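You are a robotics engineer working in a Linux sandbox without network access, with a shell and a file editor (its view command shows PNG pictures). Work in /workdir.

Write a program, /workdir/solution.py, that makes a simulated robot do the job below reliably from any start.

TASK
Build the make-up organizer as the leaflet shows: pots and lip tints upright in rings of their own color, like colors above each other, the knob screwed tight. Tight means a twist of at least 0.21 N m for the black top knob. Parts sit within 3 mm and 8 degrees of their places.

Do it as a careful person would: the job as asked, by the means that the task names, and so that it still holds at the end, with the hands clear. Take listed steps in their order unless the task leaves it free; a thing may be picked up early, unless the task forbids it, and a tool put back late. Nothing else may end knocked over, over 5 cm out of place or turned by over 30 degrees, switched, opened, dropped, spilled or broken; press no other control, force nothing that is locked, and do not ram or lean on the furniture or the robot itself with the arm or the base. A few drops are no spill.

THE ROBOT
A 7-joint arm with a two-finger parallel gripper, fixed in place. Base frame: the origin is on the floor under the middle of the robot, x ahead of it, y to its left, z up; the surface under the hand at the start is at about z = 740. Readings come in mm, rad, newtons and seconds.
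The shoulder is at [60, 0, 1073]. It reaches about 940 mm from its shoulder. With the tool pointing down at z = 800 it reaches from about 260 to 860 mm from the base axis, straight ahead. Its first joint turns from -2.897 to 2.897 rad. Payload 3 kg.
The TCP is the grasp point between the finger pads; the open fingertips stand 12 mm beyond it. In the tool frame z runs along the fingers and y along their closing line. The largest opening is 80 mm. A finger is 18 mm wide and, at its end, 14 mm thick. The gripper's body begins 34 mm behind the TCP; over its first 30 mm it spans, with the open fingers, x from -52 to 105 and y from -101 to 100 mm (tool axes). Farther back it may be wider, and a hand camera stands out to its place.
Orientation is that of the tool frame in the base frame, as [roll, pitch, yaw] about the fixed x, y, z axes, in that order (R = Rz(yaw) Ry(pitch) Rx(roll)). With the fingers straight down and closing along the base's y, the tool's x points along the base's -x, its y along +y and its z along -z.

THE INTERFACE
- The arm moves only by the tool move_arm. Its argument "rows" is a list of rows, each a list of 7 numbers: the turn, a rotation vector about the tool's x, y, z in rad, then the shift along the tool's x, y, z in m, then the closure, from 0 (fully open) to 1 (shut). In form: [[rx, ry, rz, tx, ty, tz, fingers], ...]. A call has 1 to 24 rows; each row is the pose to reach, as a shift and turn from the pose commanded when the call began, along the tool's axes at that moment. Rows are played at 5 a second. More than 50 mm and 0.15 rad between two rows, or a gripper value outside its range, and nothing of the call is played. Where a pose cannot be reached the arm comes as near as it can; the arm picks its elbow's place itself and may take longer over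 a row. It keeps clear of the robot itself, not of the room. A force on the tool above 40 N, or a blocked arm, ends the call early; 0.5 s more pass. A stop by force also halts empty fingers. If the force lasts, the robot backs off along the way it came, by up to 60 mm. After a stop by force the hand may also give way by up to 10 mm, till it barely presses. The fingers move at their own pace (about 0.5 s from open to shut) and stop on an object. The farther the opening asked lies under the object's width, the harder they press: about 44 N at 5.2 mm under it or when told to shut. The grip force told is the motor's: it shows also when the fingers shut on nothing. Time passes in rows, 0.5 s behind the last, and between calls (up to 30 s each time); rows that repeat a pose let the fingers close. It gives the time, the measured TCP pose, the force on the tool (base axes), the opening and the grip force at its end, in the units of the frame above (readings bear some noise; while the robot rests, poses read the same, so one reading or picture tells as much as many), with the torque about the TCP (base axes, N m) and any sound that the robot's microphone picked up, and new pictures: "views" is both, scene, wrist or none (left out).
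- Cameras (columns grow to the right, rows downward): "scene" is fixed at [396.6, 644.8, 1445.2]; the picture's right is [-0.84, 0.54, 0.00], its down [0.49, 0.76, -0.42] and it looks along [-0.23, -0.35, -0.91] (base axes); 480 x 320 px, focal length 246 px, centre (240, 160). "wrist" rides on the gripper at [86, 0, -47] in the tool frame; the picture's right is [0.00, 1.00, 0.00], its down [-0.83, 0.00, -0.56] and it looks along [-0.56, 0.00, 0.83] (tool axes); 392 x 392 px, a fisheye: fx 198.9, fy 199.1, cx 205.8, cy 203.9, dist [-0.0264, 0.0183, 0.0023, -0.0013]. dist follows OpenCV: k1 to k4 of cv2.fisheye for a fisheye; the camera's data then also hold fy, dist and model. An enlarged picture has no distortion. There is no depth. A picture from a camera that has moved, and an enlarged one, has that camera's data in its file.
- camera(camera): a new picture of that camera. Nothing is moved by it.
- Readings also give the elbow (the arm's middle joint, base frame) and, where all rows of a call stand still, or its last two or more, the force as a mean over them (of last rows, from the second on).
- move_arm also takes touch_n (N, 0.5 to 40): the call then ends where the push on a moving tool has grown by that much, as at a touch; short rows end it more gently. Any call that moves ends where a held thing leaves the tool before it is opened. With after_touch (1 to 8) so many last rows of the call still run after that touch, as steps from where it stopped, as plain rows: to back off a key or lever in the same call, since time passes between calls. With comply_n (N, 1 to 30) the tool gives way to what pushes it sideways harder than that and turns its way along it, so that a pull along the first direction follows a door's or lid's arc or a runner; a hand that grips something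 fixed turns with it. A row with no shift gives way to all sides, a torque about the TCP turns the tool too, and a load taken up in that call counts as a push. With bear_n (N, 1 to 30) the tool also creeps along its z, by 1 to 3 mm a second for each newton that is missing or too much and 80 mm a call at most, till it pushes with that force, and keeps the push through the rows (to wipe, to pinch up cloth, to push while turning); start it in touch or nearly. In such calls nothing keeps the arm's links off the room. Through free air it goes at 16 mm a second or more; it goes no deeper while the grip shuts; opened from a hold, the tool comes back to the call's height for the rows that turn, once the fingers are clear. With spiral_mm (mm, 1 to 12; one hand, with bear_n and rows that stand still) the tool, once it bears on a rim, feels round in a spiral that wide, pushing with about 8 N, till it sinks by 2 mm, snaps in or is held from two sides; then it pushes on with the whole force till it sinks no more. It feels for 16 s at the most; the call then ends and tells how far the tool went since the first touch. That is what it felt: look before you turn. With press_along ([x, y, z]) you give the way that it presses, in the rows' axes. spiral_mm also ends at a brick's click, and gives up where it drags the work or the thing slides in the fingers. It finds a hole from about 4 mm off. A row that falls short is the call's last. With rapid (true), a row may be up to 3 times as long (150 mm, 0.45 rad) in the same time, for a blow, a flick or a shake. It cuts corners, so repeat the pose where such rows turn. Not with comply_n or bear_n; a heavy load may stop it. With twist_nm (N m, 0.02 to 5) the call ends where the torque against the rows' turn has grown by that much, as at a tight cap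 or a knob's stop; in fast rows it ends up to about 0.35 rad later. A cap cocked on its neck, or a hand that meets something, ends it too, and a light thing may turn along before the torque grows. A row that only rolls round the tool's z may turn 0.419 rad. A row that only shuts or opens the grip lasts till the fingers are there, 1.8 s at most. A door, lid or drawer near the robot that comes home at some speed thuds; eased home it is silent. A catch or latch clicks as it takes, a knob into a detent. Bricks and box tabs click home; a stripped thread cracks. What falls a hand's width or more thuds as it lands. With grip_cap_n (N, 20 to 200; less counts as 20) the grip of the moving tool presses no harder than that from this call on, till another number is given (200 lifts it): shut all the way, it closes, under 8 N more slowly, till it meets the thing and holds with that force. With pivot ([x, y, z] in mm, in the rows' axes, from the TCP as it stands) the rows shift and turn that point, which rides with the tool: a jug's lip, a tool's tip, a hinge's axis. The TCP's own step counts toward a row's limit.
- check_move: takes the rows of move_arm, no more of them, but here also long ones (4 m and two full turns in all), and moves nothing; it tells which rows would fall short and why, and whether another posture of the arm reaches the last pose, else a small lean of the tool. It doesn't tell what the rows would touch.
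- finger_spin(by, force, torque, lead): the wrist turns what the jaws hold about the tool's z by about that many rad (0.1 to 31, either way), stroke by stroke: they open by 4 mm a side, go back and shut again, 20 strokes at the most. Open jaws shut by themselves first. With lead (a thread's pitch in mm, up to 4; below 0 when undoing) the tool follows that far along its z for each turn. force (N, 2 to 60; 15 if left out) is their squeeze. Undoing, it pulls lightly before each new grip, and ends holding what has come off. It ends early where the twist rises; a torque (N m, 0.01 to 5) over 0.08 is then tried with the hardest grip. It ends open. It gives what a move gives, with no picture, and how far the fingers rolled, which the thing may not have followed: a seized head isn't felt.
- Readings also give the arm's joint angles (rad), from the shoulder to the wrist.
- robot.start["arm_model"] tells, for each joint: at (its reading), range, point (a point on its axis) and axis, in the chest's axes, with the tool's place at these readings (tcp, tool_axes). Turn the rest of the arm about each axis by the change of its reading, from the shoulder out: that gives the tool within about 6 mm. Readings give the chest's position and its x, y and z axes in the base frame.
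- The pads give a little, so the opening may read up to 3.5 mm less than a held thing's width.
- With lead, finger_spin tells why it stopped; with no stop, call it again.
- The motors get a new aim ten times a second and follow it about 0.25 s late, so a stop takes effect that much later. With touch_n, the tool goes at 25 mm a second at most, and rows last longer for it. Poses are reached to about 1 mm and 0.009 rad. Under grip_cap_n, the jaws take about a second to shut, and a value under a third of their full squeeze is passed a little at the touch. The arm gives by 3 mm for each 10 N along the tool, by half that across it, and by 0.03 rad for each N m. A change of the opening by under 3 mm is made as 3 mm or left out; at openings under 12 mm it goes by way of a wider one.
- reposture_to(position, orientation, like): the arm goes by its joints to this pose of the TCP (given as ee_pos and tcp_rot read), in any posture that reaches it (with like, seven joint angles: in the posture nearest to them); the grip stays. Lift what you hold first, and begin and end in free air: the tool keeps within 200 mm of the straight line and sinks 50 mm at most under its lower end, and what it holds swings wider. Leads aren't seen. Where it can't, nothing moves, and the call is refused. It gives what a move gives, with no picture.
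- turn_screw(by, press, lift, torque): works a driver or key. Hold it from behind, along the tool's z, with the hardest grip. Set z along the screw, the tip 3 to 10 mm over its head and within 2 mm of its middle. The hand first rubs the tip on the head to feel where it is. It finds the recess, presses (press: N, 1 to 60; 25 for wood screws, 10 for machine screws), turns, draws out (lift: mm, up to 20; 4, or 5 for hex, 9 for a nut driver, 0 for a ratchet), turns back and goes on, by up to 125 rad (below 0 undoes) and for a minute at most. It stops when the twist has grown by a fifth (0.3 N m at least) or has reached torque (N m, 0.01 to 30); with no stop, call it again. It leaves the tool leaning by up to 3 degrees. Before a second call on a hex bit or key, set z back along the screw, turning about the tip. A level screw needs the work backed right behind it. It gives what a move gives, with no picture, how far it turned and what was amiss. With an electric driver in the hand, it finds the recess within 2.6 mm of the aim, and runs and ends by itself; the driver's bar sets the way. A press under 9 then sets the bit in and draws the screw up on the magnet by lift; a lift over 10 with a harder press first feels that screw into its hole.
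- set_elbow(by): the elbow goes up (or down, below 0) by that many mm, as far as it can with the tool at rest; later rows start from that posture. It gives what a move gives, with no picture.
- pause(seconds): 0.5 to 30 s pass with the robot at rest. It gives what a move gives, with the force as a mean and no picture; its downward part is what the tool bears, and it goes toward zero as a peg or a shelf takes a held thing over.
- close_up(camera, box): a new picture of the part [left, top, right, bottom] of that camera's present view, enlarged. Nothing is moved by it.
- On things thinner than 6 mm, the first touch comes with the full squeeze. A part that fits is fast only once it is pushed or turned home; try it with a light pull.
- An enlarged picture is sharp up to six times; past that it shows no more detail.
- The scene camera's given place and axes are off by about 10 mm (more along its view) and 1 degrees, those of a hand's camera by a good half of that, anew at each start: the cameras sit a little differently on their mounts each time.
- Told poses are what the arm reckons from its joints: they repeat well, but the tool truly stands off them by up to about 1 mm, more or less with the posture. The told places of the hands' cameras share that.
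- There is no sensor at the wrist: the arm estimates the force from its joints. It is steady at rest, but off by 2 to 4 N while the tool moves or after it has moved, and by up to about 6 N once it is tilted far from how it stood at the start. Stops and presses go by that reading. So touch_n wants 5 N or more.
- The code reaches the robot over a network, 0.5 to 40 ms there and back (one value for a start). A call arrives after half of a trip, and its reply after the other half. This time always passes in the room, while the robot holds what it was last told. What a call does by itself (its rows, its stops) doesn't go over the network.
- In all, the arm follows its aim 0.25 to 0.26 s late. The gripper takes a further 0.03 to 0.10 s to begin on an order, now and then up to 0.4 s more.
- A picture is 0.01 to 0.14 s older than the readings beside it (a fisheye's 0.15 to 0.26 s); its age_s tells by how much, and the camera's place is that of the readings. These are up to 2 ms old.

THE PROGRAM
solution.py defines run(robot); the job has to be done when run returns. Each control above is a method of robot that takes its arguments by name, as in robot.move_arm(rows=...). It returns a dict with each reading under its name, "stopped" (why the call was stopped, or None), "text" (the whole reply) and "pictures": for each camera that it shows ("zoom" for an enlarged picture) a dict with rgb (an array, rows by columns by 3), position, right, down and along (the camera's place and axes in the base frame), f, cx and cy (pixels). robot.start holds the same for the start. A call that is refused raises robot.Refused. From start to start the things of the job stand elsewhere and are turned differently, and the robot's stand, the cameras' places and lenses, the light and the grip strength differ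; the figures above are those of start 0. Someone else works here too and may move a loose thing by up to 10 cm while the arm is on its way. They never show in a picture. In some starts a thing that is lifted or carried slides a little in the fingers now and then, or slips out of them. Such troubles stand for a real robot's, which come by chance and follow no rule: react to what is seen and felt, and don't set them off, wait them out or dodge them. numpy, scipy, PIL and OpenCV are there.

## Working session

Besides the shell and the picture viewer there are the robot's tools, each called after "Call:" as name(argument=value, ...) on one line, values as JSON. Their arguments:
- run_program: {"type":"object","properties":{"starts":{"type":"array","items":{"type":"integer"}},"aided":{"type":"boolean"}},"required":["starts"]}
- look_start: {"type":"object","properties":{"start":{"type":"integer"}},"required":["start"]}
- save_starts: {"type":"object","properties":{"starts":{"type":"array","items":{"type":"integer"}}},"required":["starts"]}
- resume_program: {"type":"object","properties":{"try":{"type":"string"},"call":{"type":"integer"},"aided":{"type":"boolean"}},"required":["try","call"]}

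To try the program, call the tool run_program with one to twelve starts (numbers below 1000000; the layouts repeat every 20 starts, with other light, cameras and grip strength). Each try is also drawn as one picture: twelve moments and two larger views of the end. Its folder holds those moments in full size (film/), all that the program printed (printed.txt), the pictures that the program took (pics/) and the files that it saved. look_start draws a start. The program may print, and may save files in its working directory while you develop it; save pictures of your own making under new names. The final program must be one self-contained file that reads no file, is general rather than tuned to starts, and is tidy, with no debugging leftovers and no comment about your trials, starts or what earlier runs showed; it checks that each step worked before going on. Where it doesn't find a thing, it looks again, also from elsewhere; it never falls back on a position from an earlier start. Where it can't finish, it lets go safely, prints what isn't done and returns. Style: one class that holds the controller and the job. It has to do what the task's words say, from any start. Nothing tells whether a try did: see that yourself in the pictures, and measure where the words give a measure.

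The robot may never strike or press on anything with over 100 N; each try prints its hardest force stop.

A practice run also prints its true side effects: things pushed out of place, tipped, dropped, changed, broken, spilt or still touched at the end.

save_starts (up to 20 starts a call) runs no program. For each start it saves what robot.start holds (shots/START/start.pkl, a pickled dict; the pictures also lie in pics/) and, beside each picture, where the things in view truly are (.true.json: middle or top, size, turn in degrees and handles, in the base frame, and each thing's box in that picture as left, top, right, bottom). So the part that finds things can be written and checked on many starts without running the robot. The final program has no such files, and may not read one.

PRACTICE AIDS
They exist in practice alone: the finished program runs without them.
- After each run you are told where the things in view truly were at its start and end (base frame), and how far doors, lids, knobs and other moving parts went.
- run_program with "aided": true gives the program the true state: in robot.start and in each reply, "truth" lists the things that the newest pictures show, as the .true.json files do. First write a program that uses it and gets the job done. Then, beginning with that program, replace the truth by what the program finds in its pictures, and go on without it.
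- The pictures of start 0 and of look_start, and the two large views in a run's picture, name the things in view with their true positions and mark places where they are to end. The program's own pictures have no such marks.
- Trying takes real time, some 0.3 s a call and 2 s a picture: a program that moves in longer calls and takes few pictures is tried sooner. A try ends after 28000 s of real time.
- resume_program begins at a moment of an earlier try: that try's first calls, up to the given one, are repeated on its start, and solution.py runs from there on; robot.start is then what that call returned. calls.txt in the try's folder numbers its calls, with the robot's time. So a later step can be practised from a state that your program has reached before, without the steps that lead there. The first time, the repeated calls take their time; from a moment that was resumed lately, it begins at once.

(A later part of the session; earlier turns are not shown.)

View /workdir/tmp/g0.png

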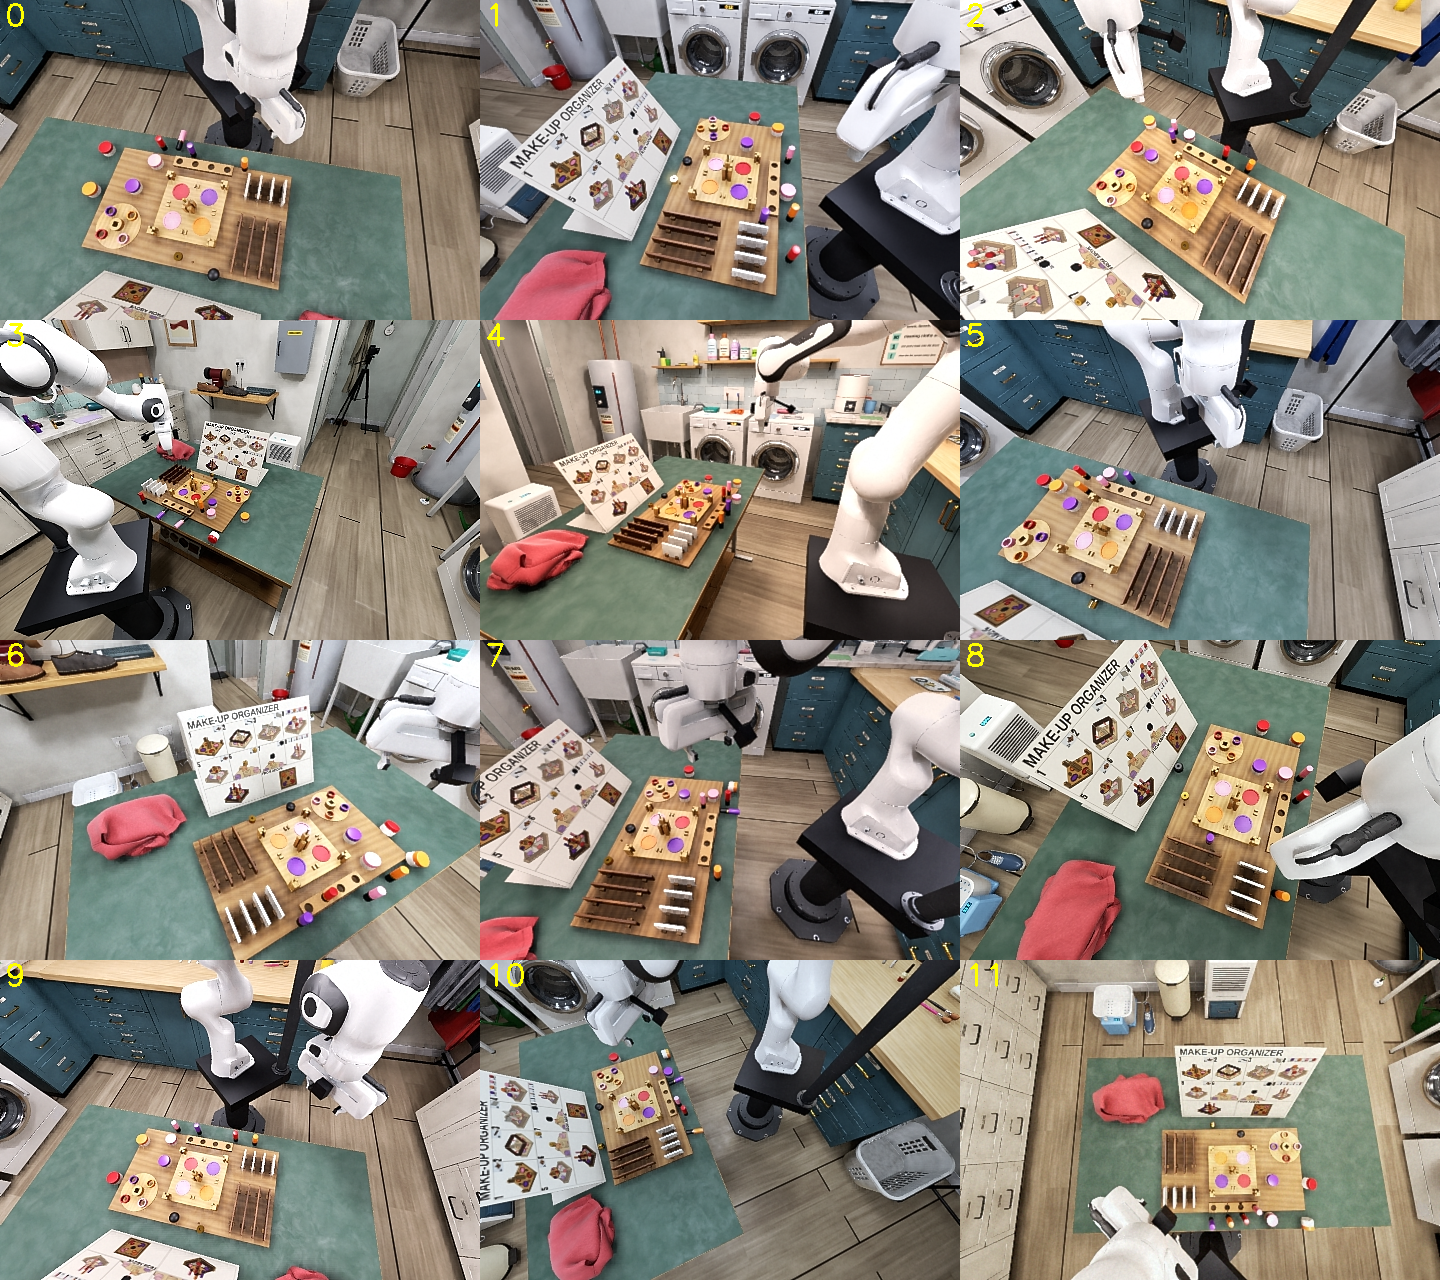

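View /workdir/tmp/g1.png

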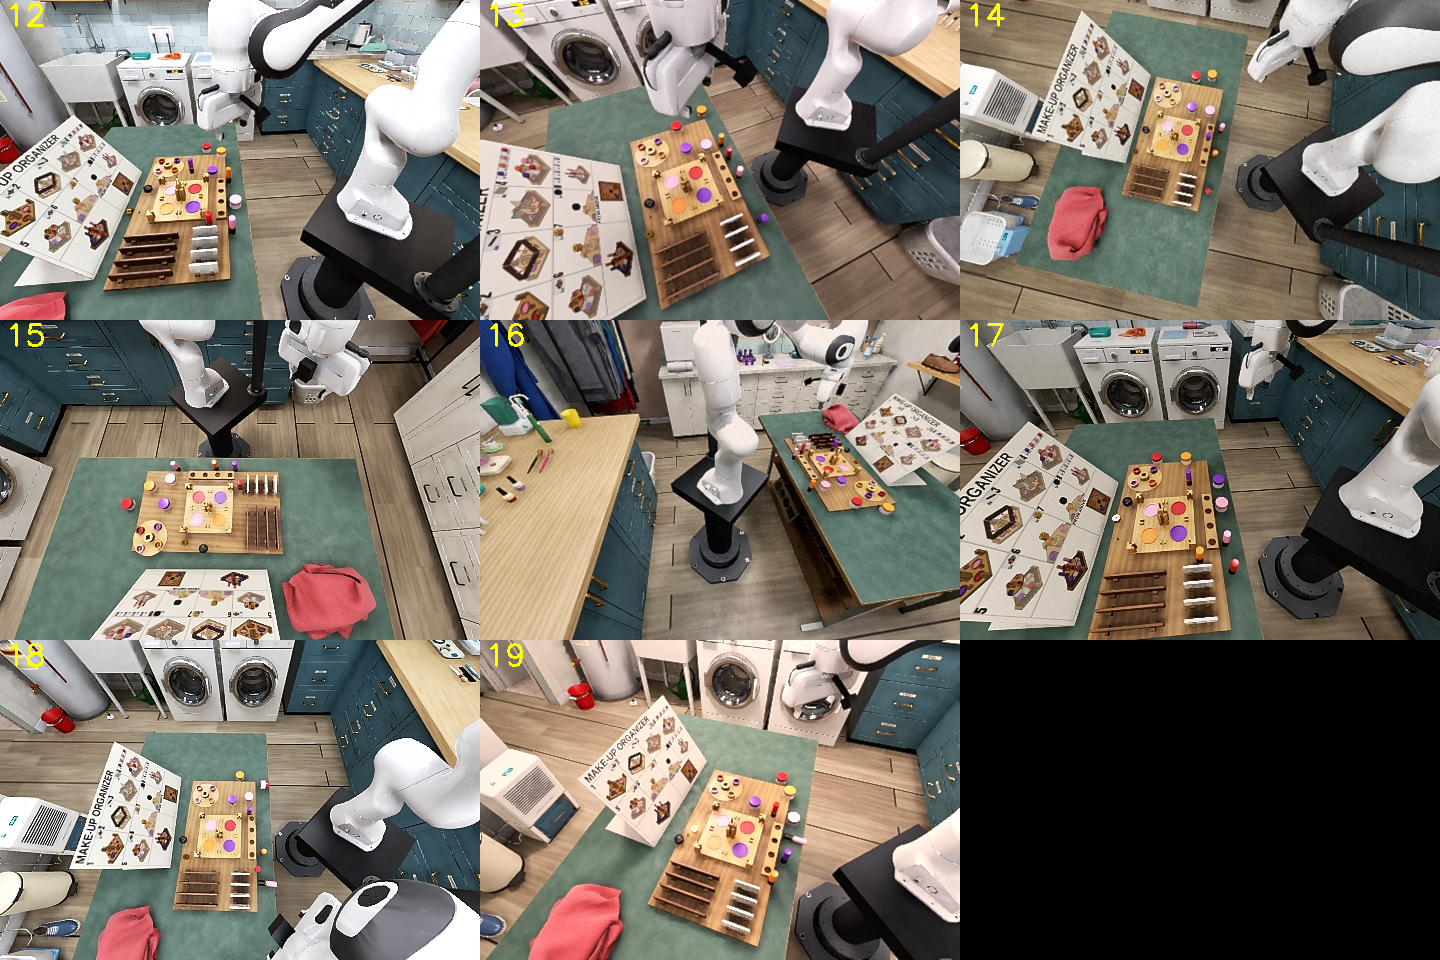

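```bash
cd /workdir; cat > solution.py <<'E'
import numpy as np, cv2
def run(robot):
    def sv(n,r):
        p=r['pictures']['zoom']; print(n,{k:(v if k!='rgb' else v.shape) for k,v in p.items()})
        cv2.imwrite(n+'.png',p['rgb'][:,:,::-1])
    sv('l0',robot.close_up(camera='scene',box=[175,50,325,180]))
    k=0
    for y in (55,95,135):
        for x in (180,245):
            k+=1
            sv('l%d'%k,robot.close_up(camera='scene',box=[x,y,x+75,y+50]))
    print(robot.start.get('truth'))
E
cat > tmp/t.py <<'E'
import json,numpy as np
for i in range(20):
    T={}
    L=json.load(open(f'shots/{i}/pics/000_scene.true.json'))['things']
    r=[t for t in L if t['name']=='long side rail']; d=[t for t in L if t['name']=='white divider']
    yaw=np.radians(r[0]['yaw']); R=np.array([[np.cos(yaw),np.sin(yaw)],[-np.sin(yaw),np.cos(yaw)]])
    o=np.mean([t['centre'][:2] for t in r],0)
    print(i,'yaw',r[0]['yaw'],'o',o, 'div', (R@(np.mean([t['centre'][:2] for t in d],0)-o)).round(), len(L))
    for t in L:
        if t in r or t in d: continue
        print('    ',t['name'],(R@(np.array(t['centre'][:2])-o)).round(),t['centre'][2],'yaw',(t['yaw']-r[0]['yaw']+180)%360-180,'tilt',t['tilt'], 'rad',round(np.hypot(t['centre'][0]-60,t['centre'][1])))
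E
python3 tmp/t.py
```

```text
0 yaw 45.0 o [334.  613.5] div [-155.   -0.] 16
     red blush pot [-202. -517.] 756.0 yaw 30.0 tilt 0 rad 508
     pink blush pot [-183. -343.] 768.0 yaw -90.0 tilt 0 rad 456
     orange blush pot [ -65. -507.] 756.0 yaw 166.0 tilt 0 rad 622
     purple blush pot [ -95. -379.] 768.0 yaw -34.0 tilt 0 rad 550
     round upper tier [  17. -387.] 763.0 yaw 0.0 tilt 0 rad 661
     brass collar [  63. -198.] 759.0 yaw -172.0 tilt 0 rad 691
     red lip tint [-244. -343.] 775.0 yaw -39.0 tilt 0 rad 397
     pink lip tint [-280. -295.] 749.0 yaw -90.0 tilt 90 rad 352
1 yaw 45.0 o [263.25 613.5 ] div [-155.   -0.] 16
     red blush pot [-116. -499.] 756.0 yaw -116.0 tilt 0 rad 506
     pink blush pot [-240. -188.] 756.0 yaw -6.0 tilt 0 rad 353
     orange blush pot [-203. -437.] 768.0 yaw 144.0 tilt 0 rad 403
     purple blush pot [-105. -342.] 768.0 yaw -90.0 tilt 0 rad 475
     round upper tier [  24. -407.] 763.0 yaw -120.0 tilt 0 rad 613
     brass collar [  87. -163.] 759.0 yaw -69.0 tilt 0 rad 677
     red lip tint [-248.  -10.] 775.0 yaw -104.0 tilt 0 rad 432
     pink lip tint [-243. -315.] 775.0 yaw 60.0 tilt 0 rad 335
2 yaw 45.0 o [298.5  648.75] div [-155.   -0.] 16
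     red blush pot [-105. -422.] 768.0 yaw -90.0 tilt 0 rad 539
     pink blush pot [-248. -304.] 756.0 yaw -74.0 tilt 0 rad 380
     orange blush pot [-217. -461.] 768.0 yaw -178.0 tilt 0 rad 445
     purple blush pot [-105. -360.] 768.0 yaw 116.0 tilt 0 rad 527
     round upper tier [  35. -391.] 763.0 yaw -17.0 tilt 0 rad 670
     brass collar [  60. -116.] 759.0 yaw -164.0 tilt 0 rad 709
     red lip tint [-241. -154.] 775.0 yaw -73.0 tilt 0 rad 410
     pink lip tint [-243. -364.] 775.0 yaw -1.0 tilt 0 rad 392
3 yaw 45.0 o [298.75 507.5 ] div [-155.   -0.] 16
     red blush pot [-263. -454.] 760.0 yaw -82.0 tilt 89 rad 374
     pink blush pot [-164. -375.] 768.0 yaw -107.0 tilt 0 rad 408
     orange blush pot [-103. -520.] 756.0 yaw 160.0 tilt 0 rad 538
     purple blush pot [-105. -343.] 768.0 yaw -90.0 tilt 0 rad 450
     round upper tier [  23. -414.] 763.0 yaw -104.0 tilt 0 rad 595
     brass collar [ 109. -189.] 750.0 yaw -92.0 tilt 90 rad 636
     red lip tint [-246.  -13.] 775.0 yaw -63.0 tilt 0 rad 333
     pink lip tint [-255. -271.] 749.0 yaw -98.0 tilt 90 rad 284
4 yaw 0.0 o [720.   97.5] div [-155.    0.] 16
     red blush pot [ -41. -506.] 756.0 yaw 32.0 tilt 0 rad 741
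     pink blush pot [-240. -358.] 756.0 yaw -91.0 tilt 0 rad 494
     orange blush pot [-198. -512.] 756.0 yaw -11.0 tilt 0 rad 620
     purple blush pot [-105. -342.] 768.0 yaw -90.0 tilt 0 rad 607
     round upper tier [  17. -388.] 763.0 yaw 0.0 tilt 0 rad 736
     brass collar [  88. -176.] 759.0 yaw -4.0 tilt 0 rad 752
     red lip tint [-190. -326.] 787.0 yaw 56.0 tilt 0 rad 523
     pink lip tint [-194. -388.] 787.0 yaw 123.0 tilt 0 rad 549
5 yaw 45.0 o [334.  613.5] div [-155.   -0.] 16
     red blush pot [-150. -497.] 756.0 yaw 133.0 tilt 0 rad 543
     pink blush pot [-246. -295.] 756.0 yaw 169.0 tilt 0 rad 386
     orange blush pot [-144. -428.] 768.0 yaw -166.0 tilt 0 rad 519
     purple blush pot [-105. -343.] 768.0 yaw -90.0 tilt 0 rad 533
     round upper tier [  30. -408.] 763.0 yaw -107.0 tilt 0 rad 679
     brass collar [ 104. -133.] 750.0 yaw -93.0 tilt 90 rad 739
     red lip tint [-210. -367.] 787.0 yaw 86.0 tilt 0 rad 437
     pink lip tint [-200. -273.] 787.0 yaw -90.0 tilt 0 rad 428
6 yaw 45.0 o [263.25 613.5 ] div [-155.   -0.] 16
     red blush pot [-135. -487.] 762.0 yaw 162.0 tilt 21 rad 484
     pink blush pot [-183. -342.] 768.0 yaw -90.0 tilt 0 rad 398
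     orange blush pot [-235. -468.] 762.0 yaw 35.0 tilt 25 rad 386
     purple blush pot [-105. -358.] 768.0 yaw 1.0 tilt 0 rad 477
     round upper tier [  17. -387.] 763.0 yaw 0.0 tilt 0 rad 603
     brass collar [  81. -124.] 759.0 yaw 21.0 tilt 0 rad 679
     red lip tint [-200. -173.] 787.0 yaw -90.0 tilt 0 rad 395
     pink lip tint [-246. -278.] 775.0 yaw 150.0 tilt 0 rad 332
7 yaw 45.0 o [334.   754.75] div [-155.   -0.] 16
     red blush pot [ -68. -510.] 756.0 yaw -96.0 tilt 0 rad 681
     pink blush pot [-191. -370.] 768.0 yaw 4.0 tilt 0 rad 537
     orange blush pot [-261. -433.] 760.0 yaw -94.0 tilt 89 rad 475
     purple blush pot [ -87. -357.] 768.0 yaw 131.0 tilt 0 rad 641
     round upper tier [  17. -387.] 763.0 yaw 0.0 tilt 0 rad 746
     brass collar [ 74. -88.] 759.0 yaw 112.0 tilt 0 rad 840
     red lip tint [-247. -358.] 775.0 yaw 50.0 tilt 0 rad 480
     pink lip tint [-162. -322.] 787.0 yaw -78.0 tilt 0 rad 565
8 yaw 45.0 o [263.25 684.25] div [-155.   -0.] 16
     red blush pot [ -82. -506.] 756.0 yaw 129.0 tilt 0 rad 570
     pink blush pot [-183. -342.] 768.0 yaw -90.0 tilt 0 rad 445
     orange blush pot [-201. -492.] 756.0 yaw -33.0 tilt 0 rad 453
     purple blush pot [-105. -342.] 768.0 yaw -90.0 tilt 0 rad 523
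     round upper tier [  17. -387.] 763.0 yaw 0.0 tilt 0 rad 646
     brass collar [  75. -182.] 759.0 yaw 167.0 tilt 0 rad 720
     red lip tint [-240. -282.] 775.0 yaw 117.0 tilt 0 rad 392
     pink lip tint [-237. -361.] 775.0 yaw -159.0 tilt 0 rad 392
9 yaw 45.0 o [334.  613.5] div [-155.   -0.] 16
     red blush pot [  -7. -493.] 756.0 yaw -98.0 tilt 0 rad 670
     pink blush pot [-183. -343.] 768.0 yaw -90.0 tilt 0 rad 456
     orange blush pot [-160. -451.] 768.0 yaw -123.0 tilt 0 rad 513
     purple blush pot [ -97. -335.] 768.0 yaw 77.0 tilt 0 rad 539
     round upper tier [  17. -388.] 763.0 yaw 0.0 tilt 0 rad 661
     brass collar [  84. -145.] 759.0 yaw 88.0 tilt 0 rad 718
     red lip tint [-241. -101.] 775.0 yaw 34.0 tilt 0 rad 410
     pink lip tint [-239. -343.] 775.0 yaw -71.0 tilt 0 rad 402
10 yaw 45.0 o [404.75 684.25] div [-155.   -0.] 16
     red blush pot [ -28. -495.] 756.0 yaw -141.0 tilt 0 rad 744
     pink blush pot [-182. -343.] 768.0 yaw -90.0 tilt 0 rad 555
     orange blush pot [-261. -424.] 760.0 yaw 87.0 tilt 89 rad 502
     purple blush pot [-242. -320.] 756.0 yaw -178.0 tilt 0 rad 492
     round upper tier [  17. -388.] 763.0 yaw 0.0 tilt 0 rad 759
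     brass collar [110. -94.] 750.0 yaw -90.0 tilt 90 rad 850
     red lip tint [-248. -100.] 775.0 yaw -56.0 tilt 0 rad 499
     pink lip tint [-236. -152.] 775.0 yaw 32.0 tilt 0 rad 499
11 yaw 45.0 o [334.   542.75] div [-155.   -0.] 16
     red blush pot [-123. -486.] 762.0 yaw 84.0 tilt 22 rad 543
     pink blush pot [-246. -334.] 756.0 yaw -48.0 tilt 0 rad 361
     orange blush pot [-263. -465.] 760.0 yaw 91.0 tilt 89 rad 418
     purple blush pot [-105. -343.] 768.0 yaw -90.0 tilt 0 rad 496
     round upper tier [  17. -409.] 763.0 yaw -135.0 tilt 0 rad 634
     brass collar [ 108. -130.] 750.0 yaw 90.0 tilt 90 rad 688
     red lip tint [-233. -230.] 775.0 yaw -21.0 tilt 0 rad 347
     pink lip tint [-200. -272.] 787.0 yaw -90.0 tilt 0 rad 386
12 yaw 45.0 o [440.   578.25] div [-155.   -0.] 16
     red blush pot [-136. -516.] 756.0 yaw 145.0 tilt 0 rad 659
     pink blush pot [-249. -174.] 756.0 yaw 31.0 tilt 0 rad 430
     orange blush pot [-205. -457.] 768.0 yaw 35.0 tilt 0 rad 569
     purple blush pot [-169. -326.] 768.0 yaw 74.0 tilt 0 rad 541
     round upper tier [  17. -388.] 763.0 yaw 0.0 tilt 0 rad 737
     brass collar [ 102. -166.] 750.0 yaw 93.0 tilt 90 rad 780
     red lip tint [-165.  -80.] 787.0 yaw -136.0 tilt 0 rad 516
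     pink lip tint [-233.  -69.] 775.0 yaw -150.0 tilt 0 rad 450
13 yaw 45.0 o [298.75 719.5 ] div [-155.   -0.] 16
     red blush pot [-100. -454.] 768.0 yaw 160.0 tilt 0 rad 589
     pink blush pot [-178. -327.] 768.0 yaw 100.0 tilt 0 rad 500
     orange blush pot [-222. -507.] 756.0 yaw -144.0 tilt 0 rad 485
     purple blush pot [-105. -343.] 768.0 yaw -90.0 tilt 0 rad 573
     round upper tier [  17. -388.] 763.0 yaw 0.0 tilt 0 rad 696
     brass collar [  80. -109.] 759.0 yaw -116.0 tilt 0 rad 792
     red lip tint [-240. -260.] 775.0 yaw -102.0 tilt 0 rad 445
     pink lip tint [-243. -179.] 775.0 yaw -84.0 tilt 0 rad 464
14 yaw 45.0 o [369.5  648.75] div [-155.    0.] 16
     red blush pot [ -87. -499.] 756.0 yaw -165.0 tilt 0 rad 645
     pink blush pot [-183. -342.] 768.0 yaw -90.0 tilt 0 rad 505
     orange blush pot [-158. -522.] 756.0 yaw 44.0 tilt 0 rad 591
     purple blush pot [-106. -342.] 768.0 yaw -90.0 tilt 0 rad 581
     round upper tier [  17. -387.] 763.0 yaw 0.0 tilt 0 rad 710
     brass collar [  84. -109.] 759.0 yaw -144.0 tilt 0 rad 773
     red lip tint [-241.  -11.] 775.0 yaw -43.0 tilt 0 rad 492
     pink lip tint [-246. -275.] 775.0 yaw 105.0 tilt 0 rad 433
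15 yaw 45.0 o [298.5  648.75] div [-155.   -0.] 16
     red blush pot [ -79. -514.] 756.0 yaw 159.0 tilt 0 rad 592
     pink blush pot [-178. -355.] 768.0 yaw 85.0 tilt 0 rad 454
     orange blush pot [-148. -433.] 768.0 yaw 50.0 tilt 0 rad 500
     purple blush pot [ -79. -365.] 768.0 yaw -90.0 tilt 0 rad 554
     round upper tier [  44. -405.] 763.0 yaw -78.0 tilt 0 rad 681
     brass collar [  58. -277.] 759.0 yaw 90.0 tilt 0 rad 685
     red lip tint [-150.  -81.] 787.0 yaw -109.0 tilt 0 rad 521
     pink lip tint [-231. -343.] 775.0 yaw 87.0 tilt 0 rad 400
16 yaw 45.0 o [298.5  648.75] div [-155.   -0.] 16
     red blush pot [ -98. -451.] 768.0 yaw 46.0 tilt 0 rad 553
     pink blush pot [-183. -342.] 768.0 yaw -90.0 tilt 0 rad 447
     orange blush pot [  20. -492.] 756.0 yaw 122.0 tilt 0 rad 678
     purple blush pot [ -91. -327.] 768.0 yaw 116.0 tilt 0 rad 537
     round upper tier [  18. -388.] 763.0 yaw 0.0 tilt 0 rad 652
     brass collar [  77. -195.] 759.0 yaw 159.0 tilt 0 rad 711
     red lip tint [-180.  -84.] 787.0 yaw 28.0 tilt 0 rad 493
     pink lip tint [-231. -106.] 775.0 yaw -76.0 tilt 0 rad 438
17 yaw 45.0 o [404.75 684.25] div [-155.   -0.] 16
     red blush pot [ -21. -488.] 756.0 yaw -100.0 tilt 0 rad 749
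     pink blush pot [-246. -249.] 756.0 yaw -174.0 tilt 0 rad 482
     orange blush pot [-138. -466.] 768.0 yaw 15.0 tilt 0 rad 632
     purple blush pot [-250. -348.] 756.0 yaw -155.0 tilt 0 rad 489
     round upper tier [  17. -388.] 763.0 yaw 0.0 tilt 0 rad 759
     brass collar [  84. -222.] 759.0 yaw -42.0 tilt 0 rad 812
     red lip tint [-245.  -50.] 775.0 yaw 119.0 tilt 0 rad 519
     pink lip tint [-239. -123.] 775.0 yaw 32.0 tilt 0 rad 502
18 yaw 45.0 o [298.5  648.75] div [-155.   -0.] 16
     red blush pot [-262. -445.] 760.0 yaw -89.0 tilt 89 rad 397
     pink blush pot [-186. -374.] 768.0 yaw -14.0 tilt 0 rad 449
     orange blush pot [-142. -494.] 756.0 yaw 170.0 tilt 0 rad 526
     purple blush pot [-112. -357.] 768.0 yaw 35.0 tilt 0 rad 520
     round upper tier [  18. -388.] 763.0 yaw 0.0 tilt 0 rad 652
     brass collar [  66. -110.] 759.0 yaw 161.0 tilt 0 rad 717
     red lip tint [-217.  -69.] 787.0 yaw -80.0 tilt 0 rad 466
     pink lip tint [-259.  -19.] 749.0 yaw 87.0 tilt 90 rad 457
19 yaw 45.0 o [298.5  648.75] div [-155.   -0.] 16
     red blush pot [-173. -499.] 756.0 yaw -153.0 tilt 0 rad 500
     pink blush pot [-243. -327.] 756.0 yaw -24.0 tilt 0 rad 386
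     orange blush pot [-211. -428.] 768.0 yaw -60.0 tilt 0 rad 439
     purple blush pot [-105. -343.] 768.0 yaw -90.0 tilt 0 rad 525
     round upper tier [  18. -388.] 763.0 yaw 0.0 tilt 0 rad 652
     brass collar [  55. -182.] 759.0 yaw 101.0 tilt 0 rad 691
     red lip tint [-176. -323.] 787.0 yaw 138.0 tilt 0 rad 452
     pink lip tint [-261. -258.] 749.0 yaw 88.0 tilt 90 rad 368
```

Call:
run_program(starts=[6], aided=true)

```text
start 6: the program ran to its end; ended at 0 s after 7 calls; force stops 0; side effects: none; picture: runs/002_start6/film.png
truly, at the start (base frame, mm): long side rail middle [226.0, 651.0, 767.0], turned 45.0 degrees; white divider middle [117.0, 541.0, 775.0], turned 45.0 degrees; long side rail middle [251.0, 626.0, 767.0], turned 45.0 degrees; white divider middle [141.0, 516.0, 775.0], turned 45.0 degrees; long side rail middle [276.0, 601.0, 767.0], turned 45.0 degrees; white divider middle [166.0, 491.0, 775.0], turned 45.0 degrees; long side rail middle [300.0, 576.0, 767.0], turned 45.0 degrees; white divider middle [191.0, 467.0, 775.0], turned 45.0 degrees; red blush pot middle [512.0, 174.0, 762.0], turned -153.0 degrees; pink blush pot middle [376.0, 242.0, 768.0], turned -45.0 degrees; orange blush pot middle [428.0, 116.0, 762.0], turned 80.0 degrees; purple blush pot middle [442.0, 286.0, 768.0], turned 46.0 degrees; round upper tier middle [549.0, 352.0, 763.0], turned 45.0 degrees; brass collar middle [408.0, 583.0, 759.0], turned 66.0 degrees; red lip tint middle [244.0, 350.0, 787.0], turned -45.0 degrees; pink lip tint middle [286.0, 243.0, 775.0], turned -165.0 degrees
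truly, at the end (base frame, mm): long side rail middle [226.0, 651.0, 767.0], turned 45.0 degrees; white divider middle [117.0, 541.0, 775.0], turned 45.0 degrees; long side rail middle [251.0, 626.0, 767.0], turned 45.0 degrees; white divider middle [141.0, 516.0, 775.0], turned 45.0 degrees; long side rail middle [276.0, 601.0, 767.0], turned 45.0 degrees; white divider middle [166.0, 491.0, 775.0], turned 45.0 degrees; long side rail middle [300.0, 576.0, 767.0], turned 45.0 degrees; white divider middle [191.0, 467.0, 775.0], turned 45.0 degrees; red blush pot middle [512.0, 174.0, 762.0], turned -153.0 degrees; pink blush pot middle [376.0, 242.0, 768.0], turned -45.0 degrees; orange blush pot middle [428.0, 116.0, 762.0], turned 80.0 degrees; purple blush pot middle [442.0, 286.0, 768.0], turned 46.0 degrees; round upper tier middle [549.0, 352.0, 763.0], turned 45.0 degrees; brass collar middle [408.0, 583.0, 759.0], turned 66.0 degrees; red lip tint middle [244.0, 350.0, 787.0], turned -45.0 degrees; pink lip tint middle [286.0, 243.0, 775.0], turned -165.0 degrees
ight': array([ 0.3263, -0.9453,  0.    ]), 'down': array([-0.7197, -0.2485, -0.6483]), 'along': array([ 0.6128,  0.2116, -0.7614]), 'f': 1255.8, 'cx': -32.0, 'cy': 160.0, 'age_s': 0.094, 'rgb': (320, 480, 3)}
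[{'name': 'long side rail', 'centre': [226.0, 651.0, 767.0], 'size': [152.0, 5.0, 30.0], 'yaw': 45.0, 'tilt': 0, 'foot_top_z': [752.0, 782.0]}, {'name': 'white divider', 'centre': [117.0, 541.0, 775.0], 'size': [69.0, 5.0, 46.0], 'yaw': 45.0, 'tilt': 0, 'foot_top_z': [752.0, 798.0]}, {'name': 'long side rail', 'centre': [251.0, 626.0, 767.0], 'size': [152.0, 5.0, 30.0], 'yaw': 45.0, 'tilt': 0, 'foot_top_z': [752.0, 782.0]}, {'name': 'white divider', 'centre': [141.0, 516.0, 775.0], 'size': [69.0, 5.0, 46.0], 'yaw': 45.0, 'tilt': 0, 'foot_top_z': [752.0, 798.0]}, {'name': 'long side rail', 'centre': [276.0, 601.0, 767.0], 'size': [152.0, 5.0, 30.0], 'yaw': 45.0, 'tilt': 0, 'foot_top_z': [752.0, 782.0]}, {'name': 'white divider', 'centre': [166.0, 491.0, 775.0], 'size': [69.0, 5.0, 46.0], 'yaw': 45.0, 'tilt': 0, 'foot_top_z': [752.0, 798.0]}, {'name': 'long side rail', 'centre': [300.0, 576.0, 767.0], 'size': [152.0, 5.0, 30.0], 'yaw': 45.0, 'tilt': 0, 'foot_top_z': [752.0, 782.0]}, {'name': 'white divider', 'centre': [191.0, 467.0, 775.0], 'size': [69.0, 5.0, 46.0], 'yaw': 45.0, 'tilt': 0, 'foot_top_z': [752.0, 798.0]}, {'name': 'red blush pot', 'centre': [512.0, 174.0, 762.0], 'size': [40.0, 40.0, 32.0], 'yaw': -153.0, 'tilt': 21, 'foot_top_z': [737.0, 786.0]}, {'name': 'pink blush pot', 'centre': [376.0, 242.0, 768.0], 'size': [40.0, 40.0, 32.0], 'yaw': -45.0, 'tilt': 0, 'foot_top_z': [752.0, 784.0]}, {'name': 'orange blush pot', 'centre': [428.0, 116.0, 762.0], 'size': [40.0, 40.0, 32.0], 'yaw': 80.0, 'tilt': 25, 'foot_top_z': [736.0, 788.0]}, {'name': 'purple blush pot', 'centre': [442.0, 286.0, 768.0], 'size': [40.0, 40.0, 32.0], 'yaw': 46.0, 'tilt': 0, 'foot_top_z': [752.0, 784.0]}, {'name': 'round upper tier', 'centre': [549.0, 352.0, 763.0], 'size': [125.0, 125.0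, 22.0], 'yaw': 45.0, 'tilt': 0, 'foot_top_z': [752.0, 774.0]}, {'name': 'brass collar', 'centre': [408.0, 583.0, 759.0], 'size': [22.0, 22.0, 14.0], 'yaw': 66.0, 'tilt': 0, 'foot_top_z': [752.0, 766.0]}, {'name': 'red lip tint', 'centre': [244.0, 350.0, 787.0], 'size': [19.0, 19.0, 70.0], 'yaw': -45.0, 'tilt': 0, 'foot_top_z': [752.0, 822.0]}, {'name': 'pink lip tint', 'centre': [286.0, 243.0, 775.0], 'size': [19.0, 19.0, 70.0], 'yaw': -165.0, 'tilt': 0, 'foot_top_z': [740.0, 810.0]}]
```

```bash
cd /workdir; ls runs/002_start6 runs/002_start6/*/; cat runs/002_start6/printed.txt | cut -c1-330; cat runs/002_start6/calls.txt
```

```text
runs/002_start6:
calls.txt
film
film.png
l0.png
l1.png
l2.png
l3.png
l4.png
l5.png
l6.png
pics
printed.txt
solution.py

runs/002_start6/film/:
00_0s.png
01_0s.png
02_0s.png
03_0s.png
04_0s.png
05_0s.png
06_0s.png
07_0s.png
08_0s.png
09_0s.png
10_0s.png
11_0s.png

runs/002_start6/pics/:
000_scene.json
000_scene.png
000_wrist.json
000_wrist.png
001_zoom.json
001_zoom.png
002_zoom.json
002_zoom.png
003_zoom.json
003_zoom.png
004_zoom.json
004_zoom.png
005_zoom.json
005_zoom.png
006_zoom.json
006_zoom.png
007_zoom.json
007_zoom.png
l0 {'position': array([  59.2,  503.2, 1287.5]), 'right': array([ 0.3263, -0.9453,  0.    ]), 'down': array([-0.7197, -0.2485, -0.6483]), 'along': array([ 0.6128,  0.2116, -0.7614]), 'f': 483.0, 'cx': 215.4, 'cy': 270.8, 'age_s': 0.091, 'rgb': (320, 480, 3)}
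l1 {'position': array([  59.2,  503.2, 1287.5]), 'right': array([ 0.3263, -0.9453,  0.    ]), 'down': array([-0.7197, -0.2485, -0.6483]), 'along': array([ 0.6128,  0.2116, -0.7614]), 'f': 1255.8, 'cx': 384.0, 'cy': 672.0, 'age_s': 0.088, 'rgb': (320, 480, 3)}
l2 {'position': array([  59.2,  503.2, 1287.5]), 'right': array([ 0.3263, -0.9453,  0.    ]), 'down': array([-0.7197, -0.2485, -0.6483]), 'along': array([ 0.6128,  0.2116, -0.7614]), 'f': 1255.8, 'cx': -32.0, 'cy': 672.0, 'age_s': 0.084, 'rgb': (320, 480, 3)}
l3 {'position': array([  59.2,  503.2, 1287.5]), 'right': array([ 0.3263, -0.9453,  0.    ]), 'down': array([-0.7197, -0.2485, -0.6483]), 'along': array([ 0.6128,  0.2116, -0.7614]), 'f': 1255.8, 'cx': 384.0, 'cy': 416.0, 'age_s': 0.071, 'rgb': (320, 480, 3)}
l4 {'position': array([  59.2,  503.2, 1287.5]), 'right': array([ 0.3263, -0.9453,  0.    ]), 'down': array([-0.7197, -0.2485, -0.6483]), 'along': array([ 0.6128,  0.2116, -0.7614]), 'f': 1255.8, 'cx': -32.0, 'cy': 416.0, 'age_s': 0.067, 'rgb': (320, 480, 3)}
l5 {'position': array([  59.2,  503.2, 1287.5]), 'right': array([ 0.3263, -0.9453,  0.    ]), 'down': array([-0.7197, -0.2485, -0.6483]), 'along': array([ 0.6128,  0.2116, -0.7614]), 'f': 1255.8, 'cx': 384.0, 'cy': 160.0, 'age_s': 0.097, 'rgb': (320, 480, 3)}
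l6 {'position': array([  59.2,  503.2, 1287.5]), 'right': array([ 0.3263, -0.9453,  0.    ]), 'down': array([-0.7197, -0.2485, -0.6483]), 'along': array([ 0.6128,  0.2116, -0.7614]), 'f': 1255.8, 'cx': -32.0, 'cy': 160.0, 'age_s': 0.094, 'rgb': (320, 480, 3)}
[{'name': 'long side rail', 'centre': [226.0, 651.0, 767.0], 'size': [152.0, 5.0, 30.0], 'yaw': 45.0, 'tilt': 0, 'foot_top_z': [752.0, 782.0]}, {'name': 'white divider', 'centre': [117.0, 541.0, 775.0], 'size': [69.0, 5.0, 46.0], 'yaw': 45.0, 'tilt': 0, 'foot_top_z': [752.0, 798.0]}, {'name': 'long side rail', 'centre': [251.0, 
1 0.0 s close_up
2 0.1 s close_up
3 0.1 s close_up
4 0.1 s close_up
5 0.1 s close_up
6 0.2 s close_up
7 0.2 s close_up
```

```bash
cd /workdir; python3 -c "
import cv2,numpy as np
I=[cv2.imread(f'runs/002_start6/l{k}.png') for k in range(1,7)]
g=np.vstack([np.hstack(I[r*2:r*2+2]) for r in range(3)])
cv2.imwrite('tmp/a.png',cv2.resize(g,None,fx=1.4,fy=1.4,interpolation=cv2.INTER_CUBIC))"
```

```text
(no output)
```

View /workdir/tmp/a.png

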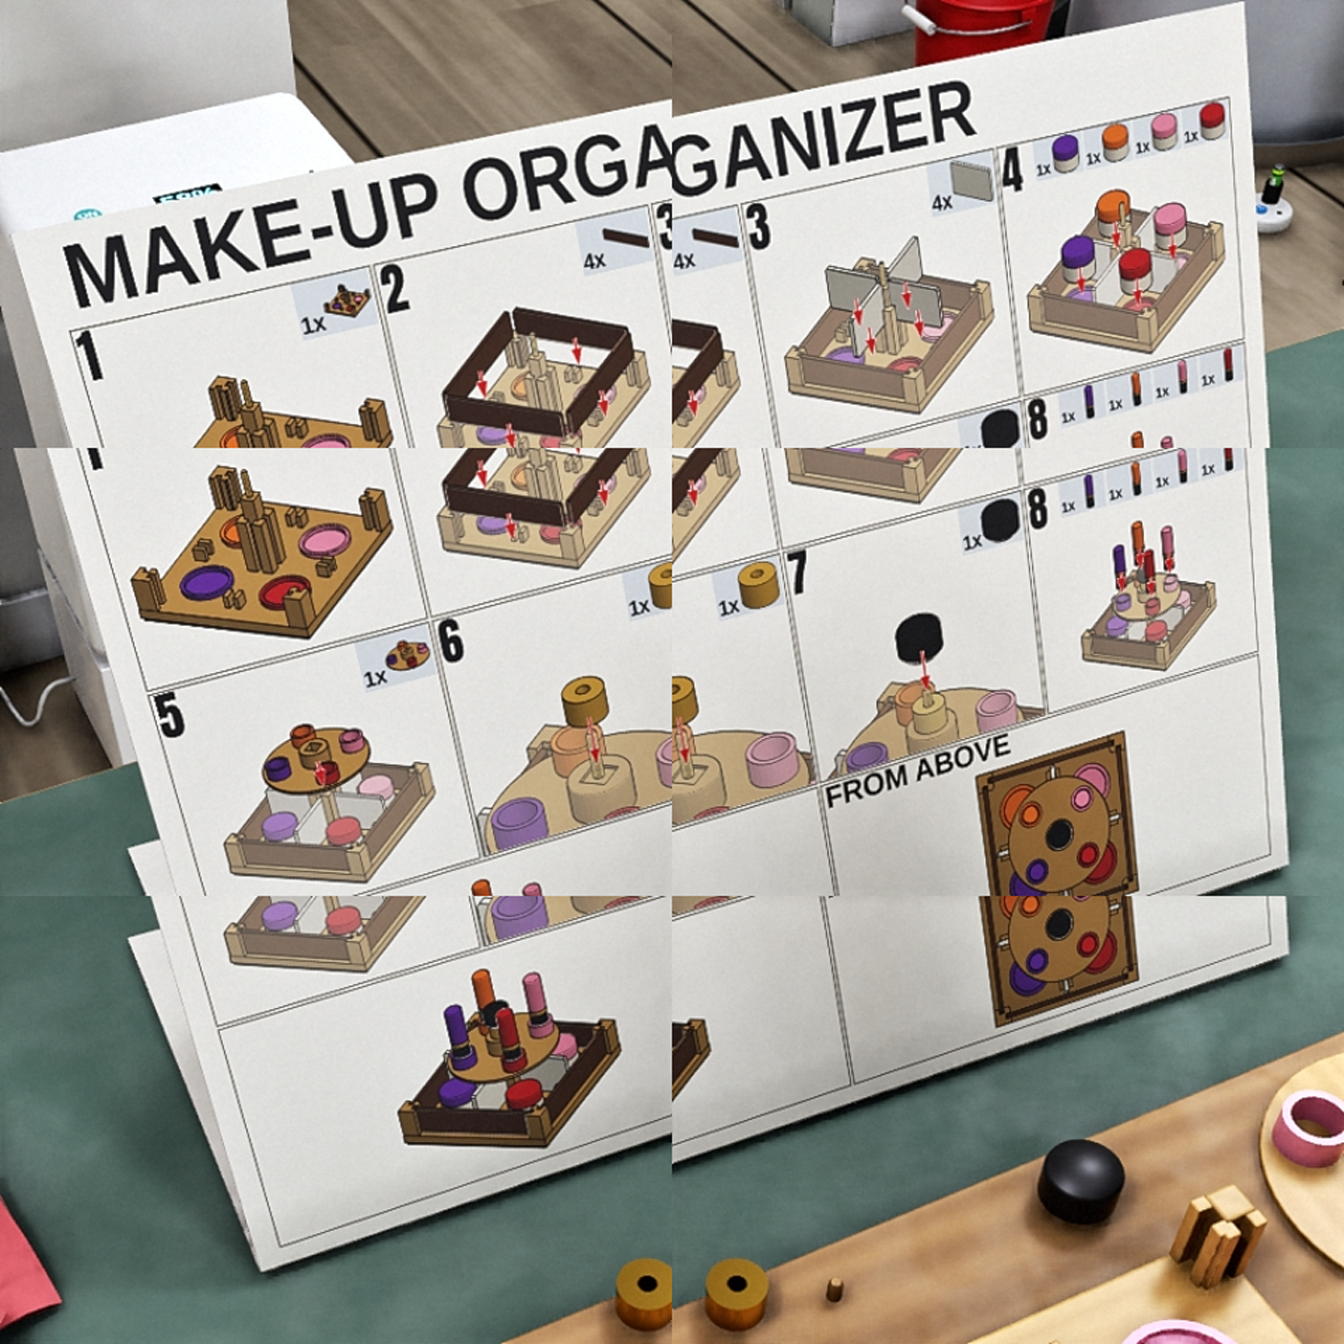

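View /workdir/runs/002_start6/film.png

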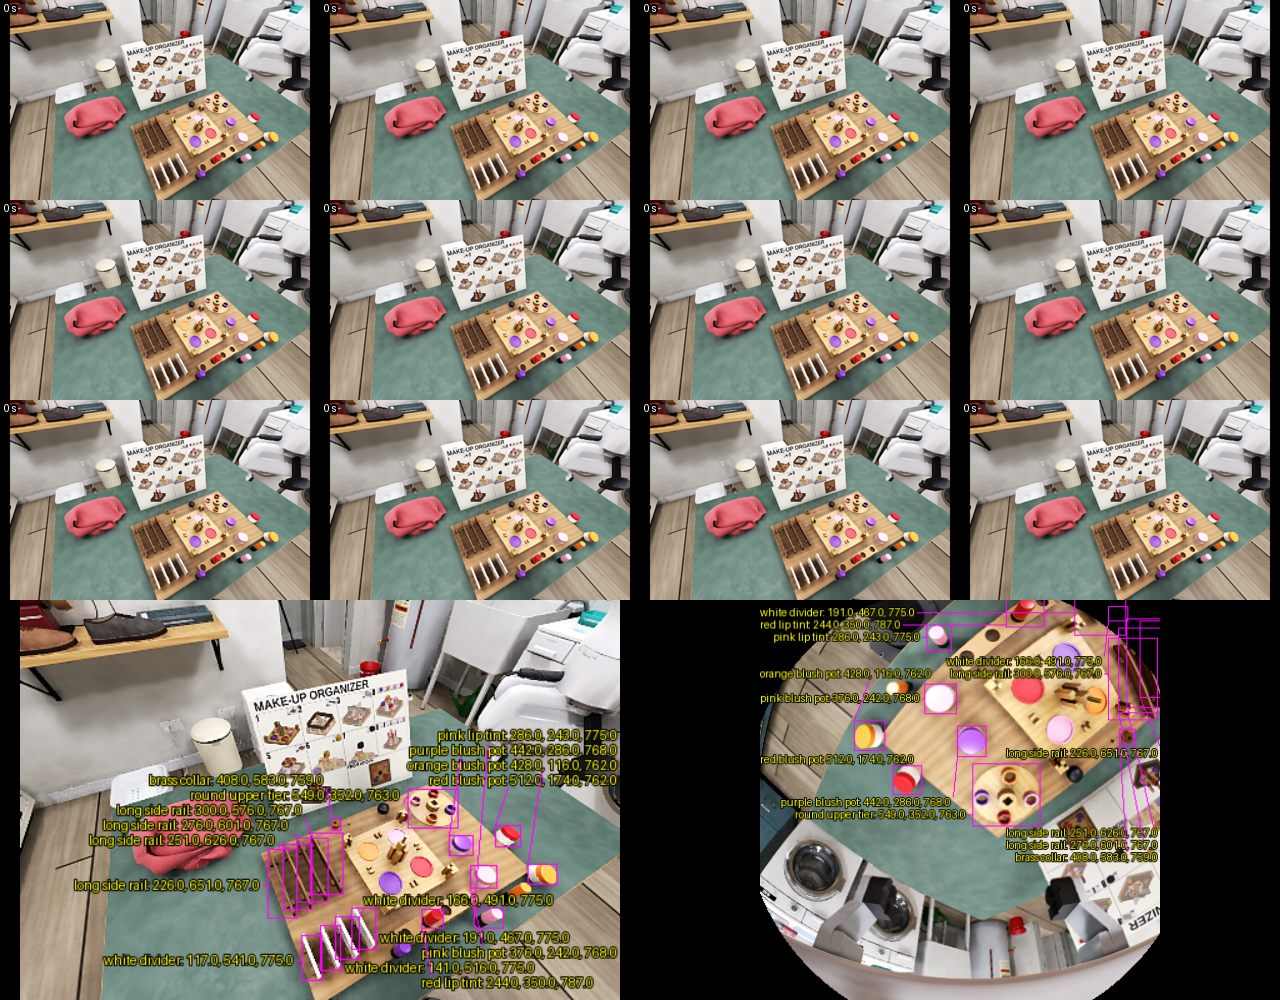

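```bash
cd /workdir; mkdir -p dev; cat > dev/lib0.py <<'E'
import numpy as np, cv2, pickle, time
from scipy.spatial.transform import Rotation as Rot

def pose(p,R):
    T=np.eye(4); T[:3,:3]=R; T[:3,3]=p; return T
def down(psi,lean=0.0):
    """tool pointing down, camera looking toward psi; lean>0 turns the fingers back so that the camera looks straighter down"""
    return Rot.from_euler('z',psi).as_matrix()@Rot.from_euler('y',lean).as_matrix()@np.diag([-1.,1,-1])
class Arm:
    def __init__(s,robot):
        s.r=robot; s.last=robot.start; s.cmd=s.meas(); s.g=1-robot.start['opening']/80; s.g=min(max(s.g,0),1); s.shots=[]
    def meas(s):
        return pose(s.last['ee_pos'],Rot.from_euler('xyz',s.last['tcp_rot']).as_matrix())
    def rows(s,Ts,gs):
        out=[]
        Ti=np.linalg.inv(s.cmd)
        for T,g in zip(Ts,gs):
            D=Ti@T
            out.append([*Rot.from_matrix(D[:3,:3]).as_rotvec(),*(D[:3,3]/1000),g])
        return [[float(x) for x in r] for r in out]
    def go(s,T,g=None,step=45,turn=0.14,hold=0,**kw):
        if g is not None: s.g=g
        A=s.cmd; w=Rot.from_matrix(T[:3,:3]@A[:3,:3].T).as_rotvec(); d=T[:3,3]-A[:3,3]
        n=max(1,int(np.ceil(max(np.linalg.norm(d)/step,np.linalg.norm(w)/turn))))
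        Ts=[pose(A[:3,3]+d*k/n,Rot.from_rotvec(w*k/n).as_matrix()@A[:3,:3]) for k in range(1,n+1)]+[T]*hold
        while Ts:
            part,Ts=Ts[:20],Ts[20:]
            s.last=s.r.move_arm(rows=s.rows(part,[s.g]*len(part)),views='none',**kw)
            s.cmd=part[-1]
            if s.last['stopped']:
                print('STOP',s.last['stopped']); s.cmd=s.meas(); break
        return s.last
    def err(s):
        D=np.linalg.inv(s.cmd)@s.meas()
        return (s.meas()[:3,3]-s.cmd[:3,3]).round(2),(Rot.from_matrix(D[:3,:3]).as_rotvec()*1000).round(1)
    def shot(s,name,box=None,cam='wrist'):
        r=s.r.camera(camera=cam) if box is None else s.r.close_up(camera=cam,box=[int(b) for b in box])
        p=dict(r['pictures'][cam if box is None else 'zoom']); p['T']=s.meas(); p['box']=box; p['name']=name; p['q']=s.last['joint angles']
        s.shots.append(p); cv2.imwrite(name+'.png',p['rgb'][:,:,::-1]); return p
    def save(s): pickle.dump(s.shots,open('shots.pkl','wb'))
def board_from_truth(tr):
    r=[t for t in tr if t['name']=='long side rail']
    yaw=np.radians(r[0]['yaw']); o=np.mean([t['centre'][:2] for t in r],0)
    return pose([*o,752],Rot.from_euler('z',yaw).as_matrix()),yaw
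def project(p,X):
    d=np.atleast_2d(X)-p['position']; c=np.stack([d@p['right'],d@p['down'],d@p['along']],-1)
    if p.get('model')=='fisheye':
        r=np.hypot(c[:,0],c[:,1]); th=np.arctan2(r,c[:,2]); k=p['dist']
        td=th*(1+k[0]*th**2+k[1]*th**4+k[2]*th**6+k[3]*th**8)
        return np.stack([p['cx']+p['f']*td*c[:,0]/r,p['cy']+p['fy']*td*c[:,1]/r],-1)
    return np.stack([p['cx']+p['f']*c[:,0]/c[:,2],p['cy']+p['f']*c[:,1]/c[:,2]],-1)
E
cat > dev/e1.py <<'E'
def run(robot):
    a=Arm(robot); B,yaw=board_from_truth(robot.start['truth'])
    def view(name,tgt,dist,psi,lean,zooms):
        R=down(yaw+psi,lean); X=(B@[*tgt,1])[:3]
        p=X-dist*(R@[-0.56,0,0.83])-R@[86,0,-47]
        r=a.go(pose(p,R),hold=1); print(name,p.round(),a.err(),r['joint angles'],r['wrist_force'],r['t'])
        pic=a.shot(name)
        for i,(t,h) in enumerate(zooms):
            u=project(pic,(B@[*t,1])[:3])[0]
            z=a.shot(name+'_%d'%i,[u[0]-h,u[1]-h,u[0]+h,u[1]+h])
        print({k:(v if k!='rgb' else v.shape) for k,v in z.items() if k!='T'})
    C=(-50,-195,20)
    view('a',C,260,0,0.58,[(C,100),(C,33),((30,-115,20),33),((-130,-275,20),33),((-50,-135,20),33)])
    view('b',C,290,0,0,[(C,80),((-50,-195,60),33),((0,0,20),70),((-155,0,20),60)])
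    print(a.last['text'])
    view('c',C,290,np.pi/2,0,[(C,80),((-50,-195,60),33),((0,0,20),60),((-155,0,20),60)])
    view('d',C,290,-np.pi/2,0,[(C,80),((-50,-195,60),33),((17,-387,20),50),((70,-160,10),50)])
    view('e',(17,-387,10),220,0,0.58,[((17,-387,10),66),((17,-387,10),33)])
    a.save()
E
cat dev/lib0.py dev/e1.py > solution.py
```

```text
(no output)
```

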